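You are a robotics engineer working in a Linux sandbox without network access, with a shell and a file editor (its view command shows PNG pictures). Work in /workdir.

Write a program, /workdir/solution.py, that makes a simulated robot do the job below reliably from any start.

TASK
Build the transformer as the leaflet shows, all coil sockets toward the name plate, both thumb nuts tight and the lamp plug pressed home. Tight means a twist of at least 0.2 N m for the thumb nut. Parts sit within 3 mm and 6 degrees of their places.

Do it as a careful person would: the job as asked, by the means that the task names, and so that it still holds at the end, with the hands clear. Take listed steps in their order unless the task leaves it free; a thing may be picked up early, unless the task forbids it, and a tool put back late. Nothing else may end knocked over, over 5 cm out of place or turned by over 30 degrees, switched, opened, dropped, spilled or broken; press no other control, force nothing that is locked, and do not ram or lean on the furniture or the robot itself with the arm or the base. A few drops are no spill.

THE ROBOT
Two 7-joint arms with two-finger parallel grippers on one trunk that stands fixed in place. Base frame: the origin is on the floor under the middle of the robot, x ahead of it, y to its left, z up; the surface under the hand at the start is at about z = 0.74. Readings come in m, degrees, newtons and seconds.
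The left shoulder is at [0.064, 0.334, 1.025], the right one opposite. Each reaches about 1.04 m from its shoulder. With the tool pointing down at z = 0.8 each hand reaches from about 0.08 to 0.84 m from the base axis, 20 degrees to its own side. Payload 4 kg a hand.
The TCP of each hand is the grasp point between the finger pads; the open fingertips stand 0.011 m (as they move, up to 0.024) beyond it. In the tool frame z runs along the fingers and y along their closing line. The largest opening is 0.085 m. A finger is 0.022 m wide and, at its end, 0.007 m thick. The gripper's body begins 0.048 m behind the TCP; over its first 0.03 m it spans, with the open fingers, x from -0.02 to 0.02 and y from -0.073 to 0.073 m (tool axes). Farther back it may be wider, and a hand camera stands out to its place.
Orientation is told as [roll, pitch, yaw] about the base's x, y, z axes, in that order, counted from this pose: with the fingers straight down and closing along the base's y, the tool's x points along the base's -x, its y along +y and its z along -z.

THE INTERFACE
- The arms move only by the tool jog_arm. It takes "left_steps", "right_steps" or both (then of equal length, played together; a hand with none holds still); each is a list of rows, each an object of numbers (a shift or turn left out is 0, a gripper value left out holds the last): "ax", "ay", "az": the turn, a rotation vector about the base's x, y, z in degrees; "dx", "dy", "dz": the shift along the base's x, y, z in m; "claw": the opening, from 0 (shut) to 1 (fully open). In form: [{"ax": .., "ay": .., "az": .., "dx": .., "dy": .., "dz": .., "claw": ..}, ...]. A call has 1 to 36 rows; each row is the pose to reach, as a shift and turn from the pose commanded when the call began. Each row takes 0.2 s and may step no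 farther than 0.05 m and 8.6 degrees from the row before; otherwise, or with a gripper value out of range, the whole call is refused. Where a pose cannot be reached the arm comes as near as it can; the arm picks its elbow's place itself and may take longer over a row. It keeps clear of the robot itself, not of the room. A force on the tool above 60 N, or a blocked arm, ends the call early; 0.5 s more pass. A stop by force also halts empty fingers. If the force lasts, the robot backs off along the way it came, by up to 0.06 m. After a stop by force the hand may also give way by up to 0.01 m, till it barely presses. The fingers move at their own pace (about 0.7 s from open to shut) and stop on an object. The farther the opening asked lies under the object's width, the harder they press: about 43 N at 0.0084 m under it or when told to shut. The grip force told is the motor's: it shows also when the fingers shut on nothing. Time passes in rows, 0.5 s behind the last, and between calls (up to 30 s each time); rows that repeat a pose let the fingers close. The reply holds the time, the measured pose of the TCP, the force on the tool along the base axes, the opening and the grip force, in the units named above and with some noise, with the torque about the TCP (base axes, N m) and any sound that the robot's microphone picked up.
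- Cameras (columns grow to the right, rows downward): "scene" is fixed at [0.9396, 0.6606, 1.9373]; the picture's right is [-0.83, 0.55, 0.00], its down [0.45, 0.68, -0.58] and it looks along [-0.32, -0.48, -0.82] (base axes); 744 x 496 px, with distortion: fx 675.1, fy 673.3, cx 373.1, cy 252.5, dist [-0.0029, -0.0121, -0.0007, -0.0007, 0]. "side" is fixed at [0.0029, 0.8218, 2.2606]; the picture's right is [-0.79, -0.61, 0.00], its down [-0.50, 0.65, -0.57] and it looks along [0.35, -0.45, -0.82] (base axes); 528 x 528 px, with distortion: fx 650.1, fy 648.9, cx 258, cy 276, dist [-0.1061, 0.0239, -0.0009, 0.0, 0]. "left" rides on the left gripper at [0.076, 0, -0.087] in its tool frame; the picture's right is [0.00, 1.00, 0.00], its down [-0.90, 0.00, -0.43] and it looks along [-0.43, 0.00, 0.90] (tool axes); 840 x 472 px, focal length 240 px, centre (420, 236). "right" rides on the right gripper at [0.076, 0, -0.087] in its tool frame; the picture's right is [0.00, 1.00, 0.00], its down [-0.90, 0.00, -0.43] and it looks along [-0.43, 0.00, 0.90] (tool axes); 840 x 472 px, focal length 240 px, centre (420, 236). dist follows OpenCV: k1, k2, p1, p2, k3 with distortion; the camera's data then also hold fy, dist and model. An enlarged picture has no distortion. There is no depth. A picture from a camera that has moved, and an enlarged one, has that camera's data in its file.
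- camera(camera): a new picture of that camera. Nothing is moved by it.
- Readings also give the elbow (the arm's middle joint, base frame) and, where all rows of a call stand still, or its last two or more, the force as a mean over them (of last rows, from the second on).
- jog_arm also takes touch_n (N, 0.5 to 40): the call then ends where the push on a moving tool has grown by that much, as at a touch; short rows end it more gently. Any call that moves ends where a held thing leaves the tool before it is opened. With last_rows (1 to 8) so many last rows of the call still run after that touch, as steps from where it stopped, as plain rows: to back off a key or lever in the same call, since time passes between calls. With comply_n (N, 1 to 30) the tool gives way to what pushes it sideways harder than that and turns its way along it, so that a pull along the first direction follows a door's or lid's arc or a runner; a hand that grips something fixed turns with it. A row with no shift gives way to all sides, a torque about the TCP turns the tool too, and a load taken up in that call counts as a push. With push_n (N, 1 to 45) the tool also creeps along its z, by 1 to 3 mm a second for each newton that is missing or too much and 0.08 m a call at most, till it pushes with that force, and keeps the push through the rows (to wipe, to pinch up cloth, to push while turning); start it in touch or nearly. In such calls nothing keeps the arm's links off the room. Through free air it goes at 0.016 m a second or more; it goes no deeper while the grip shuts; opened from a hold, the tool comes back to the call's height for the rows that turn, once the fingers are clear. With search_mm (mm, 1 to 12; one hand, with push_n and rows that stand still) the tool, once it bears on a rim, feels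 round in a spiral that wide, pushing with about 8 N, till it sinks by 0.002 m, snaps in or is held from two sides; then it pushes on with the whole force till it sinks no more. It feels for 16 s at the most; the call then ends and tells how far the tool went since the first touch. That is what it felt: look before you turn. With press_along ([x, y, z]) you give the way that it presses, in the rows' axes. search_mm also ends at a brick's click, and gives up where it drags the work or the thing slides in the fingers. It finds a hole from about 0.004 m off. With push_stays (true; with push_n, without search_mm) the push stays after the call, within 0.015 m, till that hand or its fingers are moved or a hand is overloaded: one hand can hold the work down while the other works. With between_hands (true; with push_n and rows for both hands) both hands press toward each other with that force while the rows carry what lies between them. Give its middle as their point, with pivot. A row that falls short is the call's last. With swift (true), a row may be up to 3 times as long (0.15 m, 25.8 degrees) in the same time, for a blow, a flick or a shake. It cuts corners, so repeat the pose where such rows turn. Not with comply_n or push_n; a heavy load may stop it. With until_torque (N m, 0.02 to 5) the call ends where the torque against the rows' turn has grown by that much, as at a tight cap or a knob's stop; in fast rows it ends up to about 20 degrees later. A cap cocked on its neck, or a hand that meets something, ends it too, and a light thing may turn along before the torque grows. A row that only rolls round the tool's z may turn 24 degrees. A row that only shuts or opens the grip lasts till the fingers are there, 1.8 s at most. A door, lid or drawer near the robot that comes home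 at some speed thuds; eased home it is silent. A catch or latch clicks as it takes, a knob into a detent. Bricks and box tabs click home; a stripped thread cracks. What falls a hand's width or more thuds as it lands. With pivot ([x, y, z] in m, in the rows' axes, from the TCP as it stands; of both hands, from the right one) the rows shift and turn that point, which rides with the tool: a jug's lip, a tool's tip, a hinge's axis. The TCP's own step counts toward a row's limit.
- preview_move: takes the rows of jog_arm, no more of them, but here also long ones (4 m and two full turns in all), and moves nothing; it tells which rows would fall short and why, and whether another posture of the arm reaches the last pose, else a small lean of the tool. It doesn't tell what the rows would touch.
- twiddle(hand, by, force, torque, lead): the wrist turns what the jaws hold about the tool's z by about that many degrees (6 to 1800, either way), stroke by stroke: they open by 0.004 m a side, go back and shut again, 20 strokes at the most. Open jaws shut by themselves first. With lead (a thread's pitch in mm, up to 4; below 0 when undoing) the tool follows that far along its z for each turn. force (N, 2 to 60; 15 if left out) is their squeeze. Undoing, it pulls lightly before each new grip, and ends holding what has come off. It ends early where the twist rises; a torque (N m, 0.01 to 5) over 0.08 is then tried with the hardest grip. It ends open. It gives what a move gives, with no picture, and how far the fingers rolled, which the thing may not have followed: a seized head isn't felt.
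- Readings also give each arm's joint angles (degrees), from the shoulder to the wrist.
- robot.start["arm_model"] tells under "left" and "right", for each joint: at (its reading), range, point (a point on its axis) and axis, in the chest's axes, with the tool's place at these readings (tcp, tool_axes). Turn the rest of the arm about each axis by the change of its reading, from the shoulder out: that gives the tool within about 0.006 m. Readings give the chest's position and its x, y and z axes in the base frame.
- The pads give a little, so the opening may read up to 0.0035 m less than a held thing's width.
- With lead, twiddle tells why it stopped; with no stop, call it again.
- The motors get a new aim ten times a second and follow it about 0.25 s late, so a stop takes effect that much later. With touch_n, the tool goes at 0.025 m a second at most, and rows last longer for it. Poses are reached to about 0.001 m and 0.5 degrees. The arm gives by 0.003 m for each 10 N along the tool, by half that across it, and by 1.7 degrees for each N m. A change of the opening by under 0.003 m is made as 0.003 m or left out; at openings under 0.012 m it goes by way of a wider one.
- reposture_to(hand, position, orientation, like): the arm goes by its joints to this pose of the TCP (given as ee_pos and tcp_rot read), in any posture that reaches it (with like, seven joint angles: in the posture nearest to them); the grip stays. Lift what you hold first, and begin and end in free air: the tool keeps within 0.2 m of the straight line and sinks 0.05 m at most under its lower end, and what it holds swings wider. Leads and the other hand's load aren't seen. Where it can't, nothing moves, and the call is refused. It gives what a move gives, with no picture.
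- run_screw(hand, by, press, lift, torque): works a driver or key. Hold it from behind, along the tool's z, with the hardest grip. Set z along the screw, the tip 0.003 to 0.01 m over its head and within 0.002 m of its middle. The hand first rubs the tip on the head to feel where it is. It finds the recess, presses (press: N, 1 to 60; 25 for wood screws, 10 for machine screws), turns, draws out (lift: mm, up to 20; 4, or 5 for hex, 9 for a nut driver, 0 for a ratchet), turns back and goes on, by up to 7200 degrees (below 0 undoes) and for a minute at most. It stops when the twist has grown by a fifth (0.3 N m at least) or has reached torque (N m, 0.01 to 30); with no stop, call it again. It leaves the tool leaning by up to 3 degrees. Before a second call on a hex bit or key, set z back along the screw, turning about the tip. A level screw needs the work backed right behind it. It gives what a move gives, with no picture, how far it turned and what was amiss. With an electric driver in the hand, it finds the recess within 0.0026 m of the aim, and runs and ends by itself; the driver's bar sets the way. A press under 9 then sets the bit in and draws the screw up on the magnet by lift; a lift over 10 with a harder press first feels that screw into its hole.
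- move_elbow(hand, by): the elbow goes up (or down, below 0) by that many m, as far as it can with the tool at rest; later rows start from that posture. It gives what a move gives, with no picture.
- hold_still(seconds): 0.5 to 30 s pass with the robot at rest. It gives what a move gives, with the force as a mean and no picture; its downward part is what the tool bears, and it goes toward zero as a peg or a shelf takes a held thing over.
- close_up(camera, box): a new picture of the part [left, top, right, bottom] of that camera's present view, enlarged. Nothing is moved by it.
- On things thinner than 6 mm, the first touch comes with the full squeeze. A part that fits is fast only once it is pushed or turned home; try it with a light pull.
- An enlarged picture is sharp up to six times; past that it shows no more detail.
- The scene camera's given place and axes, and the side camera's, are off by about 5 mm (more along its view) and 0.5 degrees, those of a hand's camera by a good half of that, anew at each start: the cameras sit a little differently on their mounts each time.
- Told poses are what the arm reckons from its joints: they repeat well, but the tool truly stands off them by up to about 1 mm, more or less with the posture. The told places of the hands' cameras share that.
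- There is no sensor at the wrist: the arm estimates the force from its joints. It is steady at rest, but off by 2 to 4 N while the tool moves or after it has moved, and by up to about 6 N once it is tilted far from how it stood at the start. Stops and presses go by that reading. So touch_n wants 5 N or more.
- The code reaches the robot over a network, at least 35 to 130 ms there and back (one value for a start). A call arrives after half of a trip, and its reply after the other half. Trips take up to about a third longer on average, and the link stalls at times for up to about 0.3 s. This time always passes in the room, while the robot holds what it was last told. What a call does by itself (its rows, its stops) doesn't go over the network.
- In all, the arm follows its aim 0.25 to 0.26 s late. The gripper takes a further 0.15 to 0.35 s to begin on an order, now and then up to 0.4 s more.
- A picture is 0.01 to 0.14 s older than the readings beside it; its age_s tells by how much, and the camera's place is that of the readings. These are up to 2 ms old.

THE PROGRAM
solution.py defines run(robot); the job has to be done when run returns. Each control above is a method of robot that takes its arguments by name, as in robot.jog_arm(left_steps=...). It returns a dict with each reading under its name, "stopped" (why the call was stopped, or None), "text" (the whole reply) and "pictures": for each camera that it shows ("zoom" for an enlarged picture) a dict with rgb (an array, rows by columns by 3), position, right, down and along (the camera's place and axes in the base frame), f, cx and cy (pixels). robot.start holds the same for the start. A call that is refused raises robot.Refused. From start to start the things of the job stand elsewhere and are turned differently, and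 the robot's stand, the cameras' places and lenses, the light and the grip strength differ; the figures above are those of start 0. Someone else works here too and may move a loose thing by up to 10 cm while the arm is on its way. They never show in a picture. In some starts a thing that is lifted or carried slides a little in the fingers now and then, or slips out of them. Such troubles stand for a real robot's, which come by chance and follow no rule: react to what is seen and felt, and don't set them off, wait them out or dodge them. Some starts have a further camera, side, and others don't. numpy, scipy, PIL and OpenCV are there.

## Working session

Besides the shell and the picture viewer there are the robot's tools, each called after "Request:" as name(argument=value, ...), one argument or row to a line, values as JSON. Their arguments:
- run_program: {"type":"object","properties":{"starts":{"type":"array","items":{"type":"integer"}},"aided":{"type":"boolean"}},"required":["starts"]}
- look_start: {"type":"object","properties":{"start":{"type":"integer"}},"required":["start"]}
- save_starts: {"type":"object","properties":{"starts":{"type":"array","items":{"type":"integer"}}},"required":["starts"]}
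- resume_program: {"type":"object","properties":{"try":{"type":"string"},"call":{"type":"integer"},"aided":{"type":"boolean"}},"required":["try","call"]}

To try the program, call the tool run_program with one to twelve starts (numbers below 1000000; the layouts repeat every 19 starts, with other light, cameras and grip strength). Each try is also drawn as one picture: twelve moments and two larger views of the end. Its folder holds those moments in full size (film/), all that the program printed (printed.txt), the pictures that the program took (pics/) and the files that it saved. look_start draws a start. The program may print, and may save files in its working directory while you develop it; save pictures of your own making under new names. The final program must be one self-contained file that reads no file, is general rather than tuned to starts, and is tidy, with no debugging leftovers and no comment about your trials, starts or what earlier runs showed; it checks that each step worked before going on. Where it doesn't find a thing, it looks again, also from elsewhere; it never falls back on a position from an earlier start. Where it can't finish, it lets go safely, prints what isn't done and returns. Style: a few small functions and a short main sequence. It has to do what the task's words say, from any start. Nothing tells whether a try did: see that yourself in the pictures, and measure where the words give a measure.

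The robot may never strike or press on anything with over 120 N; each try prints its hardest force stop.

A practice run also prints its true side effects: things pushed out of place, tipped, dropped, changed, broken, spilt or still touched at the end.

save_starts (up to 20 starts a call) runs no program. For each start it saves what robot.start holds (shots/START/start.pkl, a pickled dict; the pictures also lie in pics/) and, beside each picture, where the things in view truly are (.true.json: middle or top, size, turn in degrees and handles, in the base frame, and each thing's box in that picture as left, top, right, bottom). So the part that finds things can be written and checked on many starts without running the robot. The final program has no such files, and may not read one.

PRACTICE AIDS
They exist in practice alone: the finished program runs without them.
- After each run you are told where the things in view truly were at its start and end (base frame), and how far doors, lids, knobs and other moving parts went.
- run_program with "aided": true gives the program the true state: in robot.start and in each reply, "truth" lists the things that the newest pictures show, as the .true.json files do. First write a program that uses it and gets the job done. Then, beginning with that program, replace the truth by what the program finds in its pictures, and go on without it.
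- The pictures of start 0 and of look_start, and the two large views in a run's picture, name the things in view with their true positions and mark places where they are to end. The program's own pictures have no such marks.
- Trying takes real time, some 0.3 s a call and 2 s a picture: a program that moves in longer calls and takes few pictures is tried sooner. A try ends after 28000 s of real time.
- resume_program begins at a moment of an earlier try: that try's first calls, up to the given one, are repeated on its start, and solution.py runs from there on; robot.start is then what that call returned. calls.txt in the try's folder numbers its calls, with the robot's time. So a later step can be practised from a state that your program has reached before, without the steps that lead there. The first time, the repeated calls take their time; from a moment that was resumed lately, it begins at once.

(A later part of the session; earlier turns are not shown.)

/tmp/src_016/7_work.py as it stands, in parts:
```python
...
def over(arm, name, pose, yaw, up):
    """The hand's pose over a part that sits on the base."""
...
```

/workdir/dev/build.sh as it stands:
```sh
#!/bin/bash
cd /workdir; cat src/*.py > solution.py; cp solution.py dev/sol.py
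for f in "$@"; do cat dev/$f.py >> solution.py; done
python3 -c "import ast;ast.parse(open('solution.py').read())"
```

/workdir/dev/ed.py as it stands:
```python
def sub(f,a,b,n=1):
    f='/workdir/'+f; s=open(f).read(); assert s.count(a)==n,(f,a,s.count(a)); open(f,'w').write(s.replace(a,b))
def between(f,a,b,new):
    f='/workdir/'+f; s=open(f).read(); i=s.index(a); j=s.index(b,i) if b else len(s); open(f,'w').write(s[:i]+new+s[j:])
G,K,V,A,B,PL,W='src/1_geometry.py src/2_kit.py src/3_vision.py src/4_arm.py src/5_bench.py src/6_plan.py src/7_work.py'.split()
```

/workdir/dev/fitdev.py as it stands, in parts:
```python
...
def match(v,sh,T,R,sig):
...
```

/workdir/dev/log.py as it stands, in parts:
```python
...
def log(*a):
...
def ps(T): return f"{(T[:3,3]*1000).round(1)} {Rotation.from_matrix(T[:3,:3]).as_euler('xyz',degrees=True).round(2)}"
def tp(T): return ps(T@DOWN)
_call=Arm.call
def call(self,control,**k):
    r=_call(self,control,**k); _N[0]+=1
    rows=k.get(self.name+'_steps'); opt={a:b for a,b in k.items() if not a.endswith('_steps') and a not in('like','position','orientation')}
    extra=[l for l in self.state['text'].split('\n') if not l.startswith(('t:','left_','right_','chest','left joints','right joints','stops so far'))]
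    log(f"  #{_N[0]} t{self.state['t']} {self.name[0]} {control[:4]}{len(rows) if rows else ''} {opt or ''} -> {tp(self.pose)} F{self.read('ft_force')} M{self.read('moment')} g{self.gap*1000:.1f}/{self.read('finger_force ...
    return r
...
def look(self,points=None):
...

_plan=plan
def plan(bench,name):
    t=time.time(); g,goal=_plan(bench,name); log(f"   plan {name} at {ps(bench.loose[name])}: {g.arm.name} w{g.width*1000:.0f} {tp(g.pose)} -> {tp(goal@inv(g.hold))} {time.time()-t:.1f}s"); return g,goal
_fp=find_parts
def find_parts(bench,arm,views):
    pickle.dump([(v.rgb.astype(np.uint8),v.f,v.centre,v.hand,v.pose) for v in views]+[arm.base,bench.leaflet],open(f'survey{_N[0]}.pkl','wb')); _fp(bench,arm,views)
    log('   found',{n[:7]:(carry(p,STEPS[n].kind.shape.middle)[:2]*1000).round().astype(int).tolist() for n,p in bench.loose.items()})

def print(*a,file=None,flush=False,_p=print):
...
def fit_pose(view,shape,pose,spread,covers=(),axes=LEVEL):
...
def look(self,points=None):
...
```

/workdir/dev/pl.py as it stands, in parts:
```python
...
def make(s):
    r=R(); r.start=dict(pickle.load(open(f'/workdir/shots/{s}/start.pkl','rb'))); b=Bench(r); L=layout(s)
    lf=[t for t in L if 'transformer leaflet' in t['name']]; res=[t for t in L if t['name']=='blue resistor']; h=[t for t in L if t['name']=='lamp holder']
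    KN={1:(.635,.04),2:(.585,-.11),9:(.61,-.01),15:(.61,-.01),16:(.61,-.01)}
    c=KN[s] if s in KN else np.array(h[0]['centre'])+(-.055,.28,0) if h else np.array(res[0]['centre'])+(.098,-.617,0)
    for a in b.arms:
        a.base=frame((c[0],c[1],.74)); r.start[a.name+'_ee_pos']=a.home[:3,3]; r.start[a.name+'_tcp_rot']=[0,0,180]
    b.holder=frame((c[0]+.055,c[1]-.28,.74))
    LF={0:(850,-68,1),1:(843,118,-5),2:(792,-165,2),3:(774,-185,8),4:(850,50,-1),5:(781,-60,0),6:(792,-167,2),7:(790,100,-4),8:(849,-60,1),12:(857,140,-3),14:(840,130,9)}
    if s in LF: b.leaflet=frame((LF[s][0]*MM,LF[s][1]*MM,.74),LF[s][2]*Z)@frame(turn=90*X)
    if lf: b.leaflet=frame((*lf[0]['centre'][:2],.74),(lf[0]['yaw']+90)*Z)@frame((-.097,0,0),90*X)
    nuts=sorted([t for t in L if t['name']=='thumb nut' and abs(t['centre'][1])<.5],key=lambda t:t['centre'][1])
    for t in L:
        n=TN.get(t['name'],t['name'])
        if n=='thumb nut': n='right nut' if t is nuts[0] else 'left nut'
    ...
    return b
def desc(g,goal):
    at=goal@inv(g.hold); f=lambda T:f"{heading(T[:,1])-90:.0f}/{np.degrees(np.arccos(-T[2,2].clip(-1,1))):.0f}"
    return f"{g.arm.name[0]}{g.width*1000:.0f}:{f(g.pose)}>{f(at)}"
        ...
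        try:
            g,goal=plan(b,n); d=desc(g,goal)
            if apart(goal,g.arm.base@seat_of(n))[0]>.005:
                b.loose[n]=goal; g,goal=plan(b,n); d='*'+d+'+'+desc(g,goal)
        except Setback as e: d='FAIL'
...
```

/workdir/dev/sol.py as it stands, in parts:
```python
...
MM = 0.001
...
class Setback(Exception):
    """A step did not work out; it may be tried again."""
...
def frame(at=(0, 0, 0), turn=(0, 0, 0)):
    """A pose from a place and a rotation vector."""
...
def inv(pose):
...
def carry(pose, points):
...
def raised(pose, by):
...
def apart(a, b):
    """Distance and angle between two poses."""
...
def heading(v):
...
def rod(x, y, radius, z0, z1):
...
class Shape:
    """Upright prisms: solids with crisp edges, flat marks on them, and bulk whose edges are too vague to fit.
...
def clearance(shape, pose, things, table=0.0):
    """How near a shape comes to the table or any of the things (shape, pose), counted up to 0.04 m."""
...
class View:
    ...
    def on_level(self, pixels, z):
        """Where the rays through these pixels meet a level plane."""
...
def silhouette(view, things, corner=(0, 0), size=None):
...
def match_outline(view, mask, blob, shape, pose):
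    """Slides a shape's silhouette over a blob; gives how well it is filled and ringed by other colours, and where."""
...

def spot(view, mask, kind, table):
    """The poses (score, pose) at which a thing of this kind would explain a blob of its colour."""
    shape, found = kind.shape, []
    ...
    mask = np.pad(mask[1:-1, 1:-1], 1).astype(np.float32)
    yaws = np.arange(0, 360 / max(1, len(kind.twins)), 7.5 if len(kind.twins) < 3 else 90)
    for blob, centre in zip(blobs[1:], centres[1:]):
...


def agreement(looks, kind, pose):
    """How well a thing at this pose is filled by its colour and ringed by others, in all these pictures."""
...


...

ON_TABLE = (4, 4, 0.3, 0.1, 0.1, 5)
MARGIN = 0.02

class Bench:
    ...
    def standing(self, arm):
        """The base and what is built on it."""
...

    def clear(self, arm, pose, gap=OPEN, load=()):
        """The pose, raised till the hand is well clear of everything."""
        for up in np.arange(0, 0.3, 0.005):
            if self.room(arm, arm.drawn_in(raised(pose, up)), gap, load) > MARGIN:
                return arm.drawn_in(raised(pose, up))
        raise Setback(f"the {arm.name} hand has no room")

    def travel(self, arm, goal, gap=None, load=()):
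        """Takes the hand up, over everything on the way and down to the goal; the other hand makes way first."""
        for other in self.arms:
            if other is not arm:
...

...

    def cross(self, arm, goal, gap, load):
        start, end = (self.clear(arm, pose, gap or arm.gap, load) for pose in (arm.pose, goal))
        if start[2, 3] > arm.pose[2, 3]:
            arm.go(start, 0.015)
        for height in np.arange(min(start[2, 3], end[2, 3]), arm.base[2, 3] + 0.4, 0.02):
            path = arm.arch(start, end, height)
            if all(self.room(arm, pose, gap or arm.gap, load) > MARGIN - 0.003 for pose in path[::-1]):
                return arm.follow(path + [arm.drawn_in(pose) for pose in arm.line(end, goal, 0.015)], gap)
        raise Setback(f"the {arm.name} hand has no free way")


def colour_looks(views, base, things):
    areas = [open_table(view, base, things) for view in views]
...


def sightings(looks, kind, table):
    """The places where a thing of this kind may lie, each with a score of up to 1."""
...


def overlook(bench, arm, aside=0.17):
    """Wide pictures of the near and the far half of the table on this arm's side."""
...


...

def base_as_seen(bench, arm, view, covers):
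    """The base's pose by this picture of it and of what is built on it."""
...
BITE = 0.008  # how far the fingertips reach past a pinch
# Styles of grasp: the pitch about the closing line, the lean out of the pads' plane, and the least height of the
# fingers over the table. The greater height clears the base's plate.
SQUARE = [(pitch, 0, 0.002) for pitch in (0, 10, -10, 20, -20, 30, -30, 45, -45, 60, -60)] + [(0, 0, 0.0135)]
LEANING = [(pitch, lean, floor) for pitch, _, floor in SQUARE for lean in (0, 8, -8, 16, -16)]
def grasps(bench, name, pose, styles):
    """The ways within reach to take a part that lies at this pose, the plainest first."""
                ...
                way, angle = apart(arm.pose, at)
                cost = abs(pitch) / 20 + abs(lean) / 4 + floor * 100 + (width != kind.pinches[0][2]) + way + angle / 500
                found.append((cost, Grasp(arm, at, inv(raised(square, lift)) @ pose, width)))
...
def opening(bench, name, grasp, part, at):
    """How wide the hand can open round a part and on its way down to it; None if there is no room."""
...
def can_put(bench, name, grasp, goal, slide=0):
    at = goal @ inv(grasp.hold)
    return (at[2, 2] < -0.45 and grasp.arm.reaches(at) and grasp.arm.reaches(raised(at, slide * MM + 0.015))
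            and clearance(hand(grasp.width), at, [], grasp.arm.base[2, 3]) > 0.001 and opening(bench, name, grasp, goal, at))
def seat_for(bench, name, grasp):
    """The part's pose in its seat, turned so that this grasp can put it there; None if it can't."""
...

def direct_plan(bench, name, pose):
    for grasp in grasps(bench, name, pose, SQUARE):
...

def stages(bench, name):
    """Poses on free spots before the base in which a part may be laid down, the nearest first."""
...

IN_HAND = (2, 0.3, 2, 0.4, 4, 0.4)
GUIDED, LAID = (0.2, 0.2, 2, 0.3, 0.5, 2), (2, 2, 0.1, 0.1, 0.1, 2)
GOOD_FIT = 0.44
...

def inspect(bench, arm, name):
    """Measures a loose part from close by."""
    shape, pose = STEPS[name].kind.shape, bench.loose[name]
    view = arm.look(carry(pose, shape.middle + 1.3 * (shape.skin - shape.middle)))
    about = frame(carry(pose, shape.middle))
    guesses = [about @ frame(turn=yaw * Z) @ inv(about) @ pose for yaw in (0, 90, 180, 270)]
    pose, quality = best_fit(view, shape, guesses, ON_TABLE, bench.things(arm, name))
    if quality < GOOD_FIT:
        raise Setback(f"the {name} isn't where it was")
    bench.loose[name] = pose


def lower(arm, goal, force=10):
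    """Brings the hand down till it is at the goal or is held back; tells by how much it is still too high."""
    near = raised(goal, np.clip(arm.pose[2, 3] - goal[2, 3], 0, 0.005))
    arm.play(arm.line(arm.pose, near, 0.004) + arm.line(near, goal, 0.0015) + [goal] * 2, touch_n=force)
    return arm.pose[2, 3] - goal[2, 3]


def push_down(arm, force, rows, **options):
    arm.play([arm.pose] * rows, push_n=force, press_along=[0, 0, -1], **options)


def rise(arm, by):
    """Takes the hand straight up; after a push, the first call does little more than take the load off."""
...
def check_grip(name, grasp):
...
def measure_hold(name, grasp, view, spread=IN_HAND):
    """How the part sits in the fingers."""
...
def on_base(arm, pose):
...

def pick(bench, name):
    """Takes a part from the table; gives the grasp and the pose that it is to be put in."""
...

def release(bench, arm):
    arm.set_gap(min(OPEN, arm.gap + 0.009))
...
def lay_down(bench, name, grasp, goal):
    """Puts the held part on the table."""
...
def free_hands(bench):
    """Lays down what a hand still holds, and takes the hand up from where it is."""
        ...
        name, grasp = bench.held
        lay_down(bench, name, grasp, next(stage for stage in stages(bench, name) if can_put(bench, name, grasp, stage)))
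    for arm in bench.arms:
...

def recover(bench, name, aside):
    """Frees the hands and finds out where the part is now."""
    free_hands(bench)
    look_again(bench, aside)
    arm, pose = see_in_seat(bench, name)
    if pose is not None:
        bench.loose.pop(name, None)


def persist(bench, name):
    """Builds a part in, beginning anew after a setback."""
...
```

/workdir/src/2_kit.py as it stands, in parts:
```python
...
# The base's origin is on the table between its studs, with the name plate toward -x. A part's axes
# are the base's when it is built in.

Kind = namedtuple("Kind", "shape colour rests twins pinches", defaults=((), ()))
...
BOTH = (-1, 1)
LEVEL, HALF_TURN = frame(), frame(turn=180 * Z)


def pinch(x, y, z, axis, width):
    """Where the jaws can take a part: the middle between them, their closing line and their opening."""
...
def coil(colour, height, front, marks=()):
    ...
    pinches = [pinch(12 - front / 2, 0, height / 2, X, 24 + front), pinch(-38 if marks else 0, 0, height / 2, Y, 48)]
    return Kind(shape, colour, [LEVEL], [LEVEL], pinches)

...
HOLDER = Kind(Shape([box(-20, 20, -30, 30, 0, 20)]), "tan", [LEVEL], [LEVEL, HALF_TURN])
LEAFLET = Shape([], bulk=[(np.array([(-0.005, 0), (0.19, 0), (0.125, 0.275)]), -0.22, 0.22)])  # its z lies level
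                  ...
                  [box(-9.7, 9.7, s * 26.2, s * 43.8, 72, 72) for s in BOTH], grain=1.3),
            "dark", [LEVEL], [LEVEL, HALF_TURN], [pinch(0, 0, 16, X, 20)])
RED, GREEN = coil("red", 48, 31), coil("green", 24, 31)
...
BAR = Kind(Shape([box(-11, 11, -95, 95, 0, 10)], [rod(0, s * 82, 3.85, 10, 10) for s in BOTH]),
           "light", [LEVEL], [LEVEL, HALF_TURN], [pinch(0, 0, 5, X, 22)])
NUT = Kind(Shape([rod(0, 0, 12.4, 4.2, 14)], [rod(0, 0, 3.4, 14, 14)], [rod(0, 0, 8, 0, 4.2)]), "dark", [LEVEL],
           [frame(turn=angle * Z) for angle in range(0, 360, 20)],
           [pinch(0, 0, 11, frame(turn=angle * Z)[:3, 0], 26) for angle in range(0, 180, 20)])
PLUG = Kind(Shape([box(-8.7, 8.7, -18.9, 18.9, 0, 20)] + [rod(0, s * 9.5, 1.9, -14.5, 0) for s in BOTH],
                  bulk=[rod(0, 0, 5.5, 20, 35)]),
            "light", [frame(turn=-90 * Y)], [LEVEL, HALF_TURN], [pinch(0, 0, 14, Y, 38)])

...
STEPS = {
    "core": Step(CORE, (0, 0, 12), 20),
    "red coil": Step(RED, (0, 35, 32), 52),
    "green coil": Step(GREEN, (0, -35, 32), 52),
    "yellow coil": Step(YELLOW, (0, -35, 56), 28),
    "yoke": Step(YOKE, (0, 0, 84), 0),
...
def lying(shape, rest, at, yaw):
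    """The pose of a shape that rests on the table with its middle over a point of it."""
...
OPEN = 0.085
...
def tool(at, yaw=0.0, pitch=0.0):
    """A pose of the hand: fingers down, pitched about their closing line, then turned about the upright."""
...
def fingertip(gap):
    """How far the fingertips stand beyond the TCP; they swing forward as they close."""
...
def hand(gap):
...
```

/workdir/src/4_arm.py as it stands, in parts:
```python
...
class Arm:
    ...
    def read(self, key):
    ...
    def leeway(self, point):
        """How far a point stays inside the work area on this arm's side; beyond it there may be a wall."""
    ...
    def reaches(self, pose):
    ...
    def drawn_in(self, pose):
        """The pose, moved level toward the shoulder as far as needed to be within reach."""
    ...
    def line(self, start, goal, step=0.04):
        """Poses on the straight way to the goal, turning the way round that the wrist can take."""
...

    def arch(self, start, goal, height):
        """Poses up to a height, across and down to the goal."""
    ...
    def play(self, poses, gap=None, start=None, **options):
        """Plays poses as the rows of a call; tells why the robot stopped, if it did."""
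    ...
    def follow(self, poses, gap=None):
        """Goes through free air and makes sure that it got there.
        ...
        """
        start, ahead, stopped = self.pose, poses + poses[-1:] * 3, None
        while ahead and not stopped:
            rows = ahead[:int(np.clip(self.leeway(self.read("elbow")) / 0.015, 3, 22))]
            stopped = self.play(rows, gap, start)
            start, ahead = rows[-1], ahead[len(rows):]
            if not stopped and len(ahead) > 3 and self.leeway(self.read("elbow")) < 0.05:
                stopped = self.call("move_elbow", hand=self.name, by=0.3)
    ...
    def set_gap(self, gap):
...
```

View /tmp/m.png

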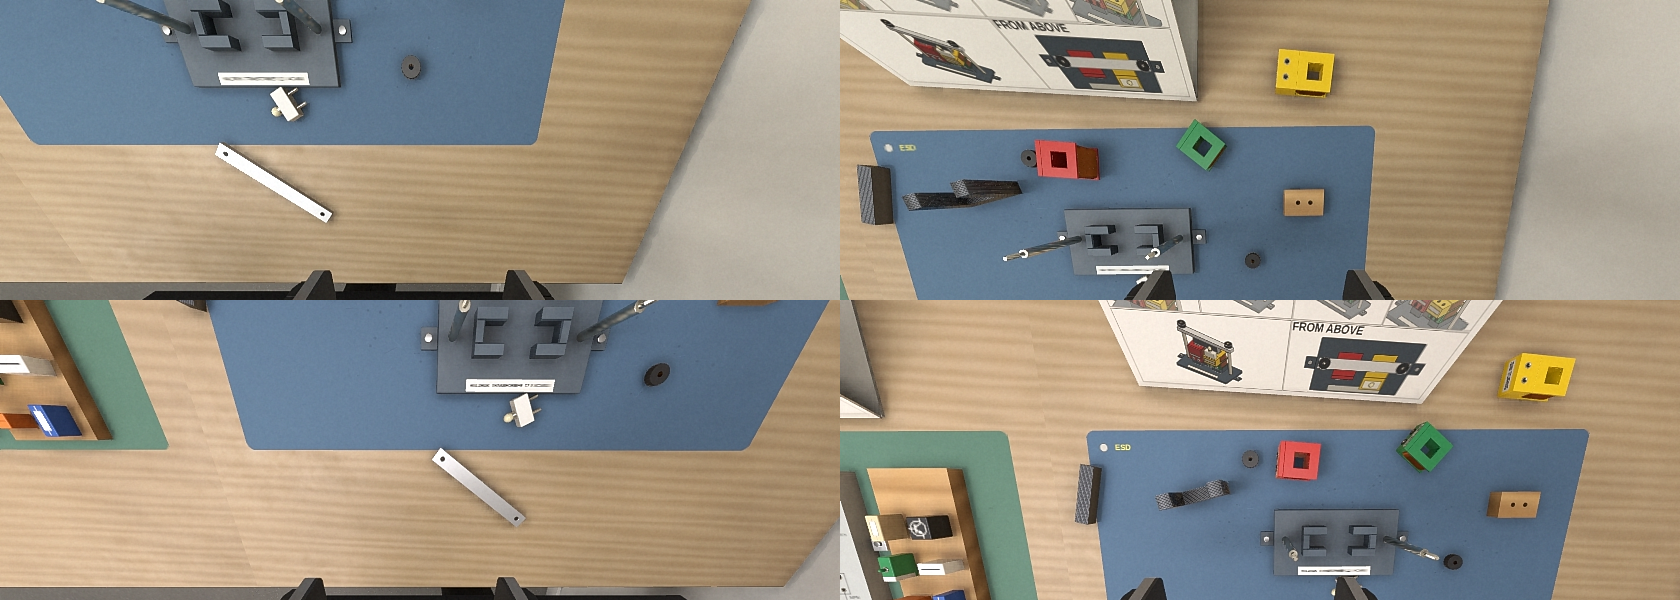

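```bash
cd /workdir/dev && python3 - <<'P'
from ed import *
# ---- kit
sub(K,'''LEVEL, HALF_TURN = frame(), frame(turn=180 * Z)
''','''LEVEL, HALF_TURN = frame(), frame(turn=180 * Z)
ON_SIDE, ON_BACK, UPSIDE_DOWN = frame(turn=90 * X), frame(turn=90 * Y), frame(turn=180 * X)
''')
sub(K,'''# are the base's when it is built in.
''','''# are the base's when it is built in. Its rests are the ways in which it can lie, the usual one first;
# its twins are the turns that leave it looking the same.
''')
sub(K,"return Kind(shape, colour, [LEVEL], [LEVEL], pinches)","return Kind(shape, colour, [LEVEL, ON_SIDE, inv(ON_SIDE), ON_BACK, inv(ON_BACK), UPSIDE_DOWN], [LEVEL], pinches)")
sub(K,'''            "dark", [LEVEL], [LEVEL, HALF_TURN], [pinch(0, 0, 16, X, 20)])''','''            "dark", [LEVEL, ON_BACK], [LEVEL, HALF_TURN],
            [pinch(0, 0, 16, X, 20)] + [pinch(0, s * 35, 40, Y, 20) for s in BOTH])''')
sub(K,'''"light", [LEVEL], [LEVEL, HALF_TURN], [pinch(0, 0, 5, X, 22)])''','''"light", [LEVEL], [LEVEL, HALF_TURN], [pinch(0, y, 5, X, 22) for y in (0, 25, -25)])''')
between(K,"NUT = Kind(","PLUG = Kind(",'''NUT = Kind(Shape([rod(0, 0, 12.4, 4.2, 14), rod(0, 0, 8, 0, 4.2)], [rod(0, 0, 3.4, z, z) for z in (0, 14)]), "dark",
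           [LEVEL, ON_BACK, UPSIDE_DOWN], [frame(turn=angle * Z) for angle in range(0, 360, 30)],
           [pinch(0, 0, 11, frame(turn=angle * Z)[:3, 0], 26) for angle in range(0, 180, 30)])
''')
sub(K,'"light", [frame(turn=-90 * Y)],','"light", [inv(ON_BACK), ON_SIDE],')
# ---- spot
sub(V,'def spot(view, mask, kind, table):\n    """The poses (score, pose) at which a thing of this kind would explain a blob of its colour."""','def spot(view, mask, kind, rest, table):\n    """The poses (score, pose) at which a thing of this kind would explain a blob of its colour."""')
between(V,"    yaws = np.arange(0, 360 / max","def agreement",'''    yaws = np.arange(0, 360 / len(kind.twins) if abs(rest[2, 2]) > 0.5 else 360, 7.5)
    for blob, centre in zip(blobs[1:], centres[1:]):
        at = view.on_level(centre, lying(shape, rest, table * Z, 0)[2] @ [*shape.middle, 1]) * [1, 1, 0] + table * Z
        if 0.3 < blob[4] / max(1, silhouette(view, [(shape, lying(shape, rest, at, 0))]).sum()) < 8:
            found.append(max((match_outline(view, mask, blob, shape, lying(shape, rest, at, yaw)) for yaw in yaws),
                             key=lambda match: match[0]))
    return found


''')
between(B,"def sightings","def overlook",'''def sightings(looks, kind, table, fallen=False):
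    """The places where a thing of this kind may lie, each with a score of up to 1."""
    return [((score + agreement(looks, kind, pose)) / 2 - 0.03 * (rest is not kind.rests[0]), pose)
            for view, _, masks in looks for rest in kind.rests[:None if fallen else 1]
            for score, pose in spot(view, masks[kind.colour], kind, rest, table)]


''')
between(B,"def find_parts","def base_as_seen",'''def find_parts(bench, arm, views, sought=None):
    """Shares out what the pictures show among the lamp's holder and the parts that are not yet built in.

    The sought part may have fallen over. It is the last to be given a place that suits another part just as well.
    """
    table, found = arm.base[2, 3], {}
    looks = colour_looks(views, arm.base, bench.standing(arm) + [(LEAFLET, bench.leaflet)] * (bench.leaflet is not None))
    kinds = {name: step.kind for name, step in STEPS.items() if name not in bench.built} | {"holder": HOLDER}
    offers = [(score - 0.001 * (name == sought), name, pose) for name, kind in kinds.items()
              for score, pose in sightings(looks, kind, table, name == sought)]
    for score, name, pose in sorted(offers, key=lambda offer: -offer[0]):
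        taken = [(kinds[other].shape, place) for other, place in found.items()]
        if score > 0.4 and name not in found and clearance(kinds[name].shape, pose, taken) > -0.003:
            found[name] = pose
    if not sought and "right nut" in found and "left nut" in found:
        found["right nut"], found["left nut"] = sorted((found["left nut"], found["right nut"]), key=lambda pose: pose[1, 3])
    bench.holder = found.pop("holder", bench.holder)
    bench.loose = found


def look_again(bench, sought, aside):
    arms = sorted(bench.arms, key=lambda arm: arm.parked)
    find_parts(bench, arms[0], [view for arm in arms for view in overlook(bench, arm, aside)], sought)


''')
# ---- travel
between(B,"    def clear(self","    def travel",'''    def clear(self, arm, pose, gap=OPEN, load=()):
        """The pose, raised till the hand is well clear of everything."""
        while pose[2, 3] < arm.base[2, 3] + 0.45:
            lack = MARGIN - self.room(arm, arm.drawn_in(pose), gap, load)
            if lack < 0:
                return arm.drawn_in(pose)
            pose = raised(pose, lack + 0.003)
        raise Setback(f"the {arm.name} hand has no room")

''')
between(B,"    def cross(self","def colour_looks",'''    def cross(self, arm, goal, gap, load):
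        """Follows the straight way, raised wherever something is near it; a load stays low till it has to climb."""
        start = arm.pose
        way = [start] + arm.line(start, goal, 0.02)
        if load:
            way = [raised(pose, min(start[2, 3], goal[2, 3]) - pose[2, 3]) for pose in way]
        heights = maximum_filter1d([self.clear(arm, pose, max(gap or 0, arm.gap), load)[2, 3] for pose in way], 3)
        corners = [start] + [raised(pose, z - pose[2, 3]) for pose, z in zip(way, heights)] + [goal]
        arm.follow([arm.drawn_in(pose) for a, b in zip(corners, corners[1:]) for pose in arm.line(a, b, 0.025)], gap)


''')
between(A,"    def arch(self","    def call(self","")
sub(A,'''        start, ahead, stopped = self.pose, poses + poses[-1:] * 3, None
''','''        start, ahead, stopped = self.pose, poses + poses[-1:] * 3, None
        swing = 0.04 if max(pose[2, 2] for pose in poses) > -0.95 else 0.015
''')
sub(A,'''self.leeway(self.read("elbow")) / 0.015, 3, 22))]''','''self.leeway(self.read("elbow")) / swing, 2, 22))]''')
sub(A,'''self.leeway(self.read("elbow")) < 0.05:''','''self.leeway(self.read("elbow")) < 2 * swing:''')
# ---- plan
between(PL,"def stages(",None,'''def stages(bench, name, rest):
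    """Poses on free spots before the base in which a part may be laid down, the nearest first."""
    base, shape = bench.arms[0].base, STEPS[name].kind.shape
    post = Shape([], bulk=[rod(0, 0, shape.radius / MM, 0, 60)])
    offsets = sorted(product(np.arange(-0.25, 0.01, 0.04), np.arange(-0.32, 0.33, 0.04)), key=lambda offset: np.hypot(*offset))
    places = [base[:3, 3] + (*offset, 0) for offset in offsets]
    places = [at for at in places if clearance(post, frame(at), bench.things(bench.arms[0], name)) > 0.025]
    return [lying(shape, rest, at, yaw) for at in places[:12:2] for yaw in range(0, 360, 45)]


def plan(bench, name, pose, rests):
    """How to take a part and where to: its seat, or else a free spot and one of these rests that lead on to it."""
    for grasp in grasps(bench, name, pose, SQUARE):
        seat = seat_for(bench, name, grasp)
        if seat is not None and opening(bench, name, grasp, pose, grasp.pose):
            return grasp, seat
    for index, rest in enumerate(rests):
        spots = stages(bench, name, rest)
        leads_on = lru_cache(None)(lambda spot: plan(bench, name, spots[spot], rests[:index]))
        for grasp in grasps(bench, name, pose, LEANING):
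            if (rest @ inv(grasp.hold))[2, 2] < STEEP and opening(bench, name, grasp, pose, grasp.pose):
                for spot, stage in enumerate(spots):
                    if can_put(bench, name, grasp, stage) and leads_on(spot):
                        return grasp, stage


def plan_drag(bench, name):
    """The arm, its pose with the fingertips on top of a part, and the shift that draws the part into the open."""
    kind, pose = STEPS[name].kind, bench.loose[name]
    things = bench.things(bench.arms[0], name)
    top = carry(pose, kind.shape.middle) * [1, 1, 0] + carry(pose, kind.shape.skin)[:, 2].max() * Z

    def room(shape, at, shift):
        return [clearance(shape, frame(shift * share) @ at, things) for share in (0, 0.1, 0.3, 0.6, 1)]

    shift = max((frame(turn=angle * Z)[:3, 0] * 0.045 for angle in range(0, 360, 30)),
                key=lambda shift: np.prod(np.maximum(room(kind.shape, pose, shift)[1:], 0)))
    poses = [tool(top, yaw, pitch) @ frame(-fingertip(TIPS_GAP) * Z) for pitch in (0, 15, -15, 30, -30) for yaw in range(0, 360, 30)]
    for at, arm in product(poses, sorted(bench.arms, key=lambda arm: arm.parked)):
        if arm.reaches(at) and arm.reaches(frame(shift) @ at) and min(room(hand(TIPS_GAP), at, shift)) > 0.006:
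            return arm, at, shift
    raise Setback(f"the {name} can't be taken as it lies")
''')
between(PL,"def direct_plan(","def stages(","")
sub(PL,"at[2, 2] < -0.45 and","at[2, 2] < STEEP and")
sub(PL,"# Styles of grasp:","STEEP = -0.45  # the fingers must point down at least this much\nTIPS_GAP = 0.012\n# Styles of grasp:")
sub(PL,"+ (width != kind.pinches[0][2]) +","+ (point is not kind.pinches[0][0] and kind is not NUT) +")
# ---- work
between(W,"def inspect(","def lower(",'''def inspect(bench, arm, name):
    """Measures a loose part from close by. It is taken to lie as expected unless another rest or a slant fits clearly better."""
    kind, pose, covers = STEPS[name].kind, bench.loose[name], bench.things(arm, name)
    shape = kind.shape
    view = arm.look(carry(pose, shape.middle + 1.3 * (shape.skin - shape.middle)))
    at = carry(pose, shape.middle) * [1, 1, 0] + carry(pose, shape.skin)[:, 2].min() * Z
    yaw = heading(min(pose[:3, :3].T, key=lambda axis: abs(axis[2])))
    guesses = [lying(shape, rest, at, yaw + turn) for rest in kind.rests for turn in (0, 90, 180, 270)]
    fits = []
    for spread, doubt in ((ON_TABLE, 0), (ASLANT, 0.1)):
        for guess in guesses:
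            found, quality = fit_pose(view, shape, guess, spread, covers)
            fits.append((quality - doubt - 0.06 * (guess[2, :3] @ pose[2, :3] < 0.7), found))
        quality, found = max(fits, key=lambda fitted: fitted[0])
        if quality > 0.68:
            break
    if quality < GOOD_FIT:
        raise Setback(f"the {name} isn't where it was")
    bench.loose[name] = found


''')
sub(W,"IN_HAND = (","ON_TABLE, ASLANT = (4, 4, 0.3, 0.1, 0.1, 5), (5, 5, 5, 9, 9, 6)\nIN_HAND = (")
sub(B,"ON_TABLE = (4, 4, 0.3, 0.1, 0.1, 5)\n","")
between(W,"def pick(","def release(",'''def drag(bench, name):
    """Draws a part that is shut in out into the open, with the fingertips on top of it."""
    arm, at, shift = plan_drag(bench, name)
    bench.travel(arm, raised(at, 0.025), TIPS_GAP)
    lower(arm, raised(at, -0.01), 5)
    arm.play(arm.line(arm.pose, frame(shift) @ arm.pose, 0.003), push_n=6, press_along=[0, 0, -1])
    rise(arm, 0.04)
    bench.loose[name] = frame(shift) @ bench.loose[name]


def size_up(bench, name):
    """Looks at a loose part from over the grasp that it calls for; gives that grasp and where to put the part."""
    rests, watcher = STEPS[name].kind.rests, None
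    for _ in range(5):
        grasp, goal = plan(bench, name, bench.loose[name], rests) or (None, None)
        if grasp and watcher and grasp.arm is watcher[0] and apart(grasp.pose, watcher[1])[1] < 30:
            return grasp, goal
        if watcher and not grasp:
            drag(bench, name)
        watcher = (grasp or plan_drag(bench, name))[:2]
        bench.travel(watcher[0], bench.clear(watcher[0], raised(watcher[1], 0.07)), OPEN)
        inspect(bench, watcher[0], name)
    raise Setback(f"no good grasp is found for the {name}")


def pick(bench, name):
    """Takes a loose part up; gives the grasp and the pose that it is to be put in."""
    grasp, goal = size_up(bench, name)
    arm, pose = grasp.arm, bench.loose[name]
    bench.travel(arm, raised(grasp.pose, 0.035), opening(bench, name, grasp, pose, grasp.pose))
    if lower(arm, grasp.pose) > 0.002:
        raise Setback(f"the fingers met something on the way to the {name}")
    arm.set_gap(grasp.width - 0.011)
    check_grip(name, grasp)
    grasp = measure_hold(name, grasp, arm.look(carry(pose, STEPS[name].kind.shape.skin)))
    bench.held = name, grasp
    del bench.loose[name]
    rise(arm, 0.03 + STEPS[name].slide * MM * on_base(arm, pose))
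    check_grip(name, grasp)
    return grasp, goal


''')
sub(W,"lay_down(bench, name, grasp, next(stage for stage in stages(bench, name) if can_put(bench, name, grasp, stage)))","""spots = (stage for rest in STEPS[name].kind.rests for stage in stages(bench, name, rest))
        lay_down(bench, name, grasp, next(stage for stage in spots if can_put(bench, name, grasp, stage)))""")
between(W,"def recover(","def persist(",'''def recover(bench, name, aside):
    """Frees the hands and looks the table over. A part that isn't found there is then sought in its seat."""
    free_hands(bench)
    look_again(bench, name, aside)


''')
L='dev/log.py'
between(L,"_plan=plan","_fp=find_parts",'''_plan=plan; _D=[0]
def plan(bench,name,pose,rests):
    t=time.time(); _D[0]+=1
    try: r=_plan(bench,name,pose,rests)
    finally: _D[0]-=1
    if not _D[0]: log(f"   plan {name} at {ps(pose)}:",r and f"{r[0].arm.name} w{r[0].width*1000:.0f} {tp(r[0].pose)} -> {tp(r[1]@inv(r[0].hold))}",f"{time.time()-t:.1f}s")
    return r
''')
sub(L,"def find_parts(bench,arm,views):","def find_parts(bench,arm,views,sought=None):")
sub(L,"+[arm.base,bench.leaflet],open(f'survey{_N[0]}.pkl','wb')); _fp(bench,arm,views)","+[arm.base,bench.leaflet,bench.built,sought],open(f'survey{_N[0]}.pkl','wb')); _fp(bench,arm,views,sought)")
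sub(L,"log('   found',{n[:7]:(carry(p,STEPS[n].kind.shape.middle)[:2]*1000)","log('   found',{n[:7]:(carry(p,STEPS[n].kind.shape.middle)*1000)")
sub('dev/pl.py',"g,goal=plan(b,n); d=desc(g,goal)","g,goal=P(b,n); d=desc(g,goal)")
sub('dev/pl.py',"g,goal=plan(b,n); d='*'","g,goal=P(b,n); d='*'")
sub('dev/pl.py',"def desc(",'''def P(b,n):
    r=plan(b,n,b.loose[n],STEPS[n].kind.rests)
    if not r: a,at,sh=plan_drag(b,n); print('drag',a.name,at[:3,3]*1000,heading(at[:,1])-90,at[2,2]*100,sh*1000); b.loose[n]=frame(sh)@b.loose[n]; return P(b,n)
    return r
def desc(''')
sub('dev/pl.py',"9:(.61,-.01),15:(.61,-.01),16:(.61,-.01)","9:(.635,-.01),15:(.585,-.01),16:(.585,-.06)")
P
cd .. && dev/build.sh log && python3 dev/pl.py | sed -E 's/(cor|red|gre|yel|yok|cla|lef|rig) [lr][0-9]+:-?[0-9]+\/0>-?[0-9]+\/0 //g'
```

```text
0 leaf gre r55:-106/20>-270/20 lam r38:-219/45>0/45 0.4s
1 leaf rig *l26:-194/10>-120/10+l26:-180/0>-210/0 lam r38:-63/45>0/45 0.7s
2 leaf lam l38:-148/30>0/60 0.3s
3 leaf lam *r38:-266/0>-180/0+l38:-180/30>0/60 0.4s
4 leaf cla l22:-249/20>-270/20 lam l38:-200/45>0/45 0.3s
5 leaf lam l38:-242/30>0/60 0.3s
6 leaf lam l38:90/30>0/60 0.4s
7 leaf yel r76:-170/10>-90/10 lam r38:-100/45>-180/45 0.3s
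8 leaf lef *l26:-175/10>-150/10+l26:-180/0>-210/0 rig *r26:-165/10>-60/10+l26:-180/0>-210/0 lam *r38:55/0>0/0+r38:-180/45>0/45 1.2s
9  lam l38:-171/30>0/60 0.3s
10  yel r76:-199/10>-90/10 lam *r38:-148/0>0/0+l38:-180/30>0/60 0.4s
11  lam *r38:-138/0>0/0+r38:-180/45>0/45 0.4s
drag left [551.  18. 782.] 0.0 -100.0 [-45.   0.   0.]
12 leaf gre *r55:-219/20>-90/20+r55:90/0>90/0 yel r76:-185/20>-90/20 lam r38:-244/45>0/45 1.0s
13  lam l38:-92/30>-180/60 0.3s
14 leaf yel r76:-187/10>90/10 rig *r26:-194/20>-210/20+l26:-180/0>-210/0 lam r38:-203/45>0/45 0.7s
15  cla l22:-103/10>90/10 lam r38:79/45>-180/45 0.4s
16  gre r55:-198/10>90/10 lam *r38:-94/0>-180/0+l38:-180/30>0/60 0.5s
17  lam *r38:-105/0>-0/0+r38:-180/45>0/45 0.5s
18  cla l22:-256/20>-270/20 lam r38:-221/45>0/45 0.3s
```

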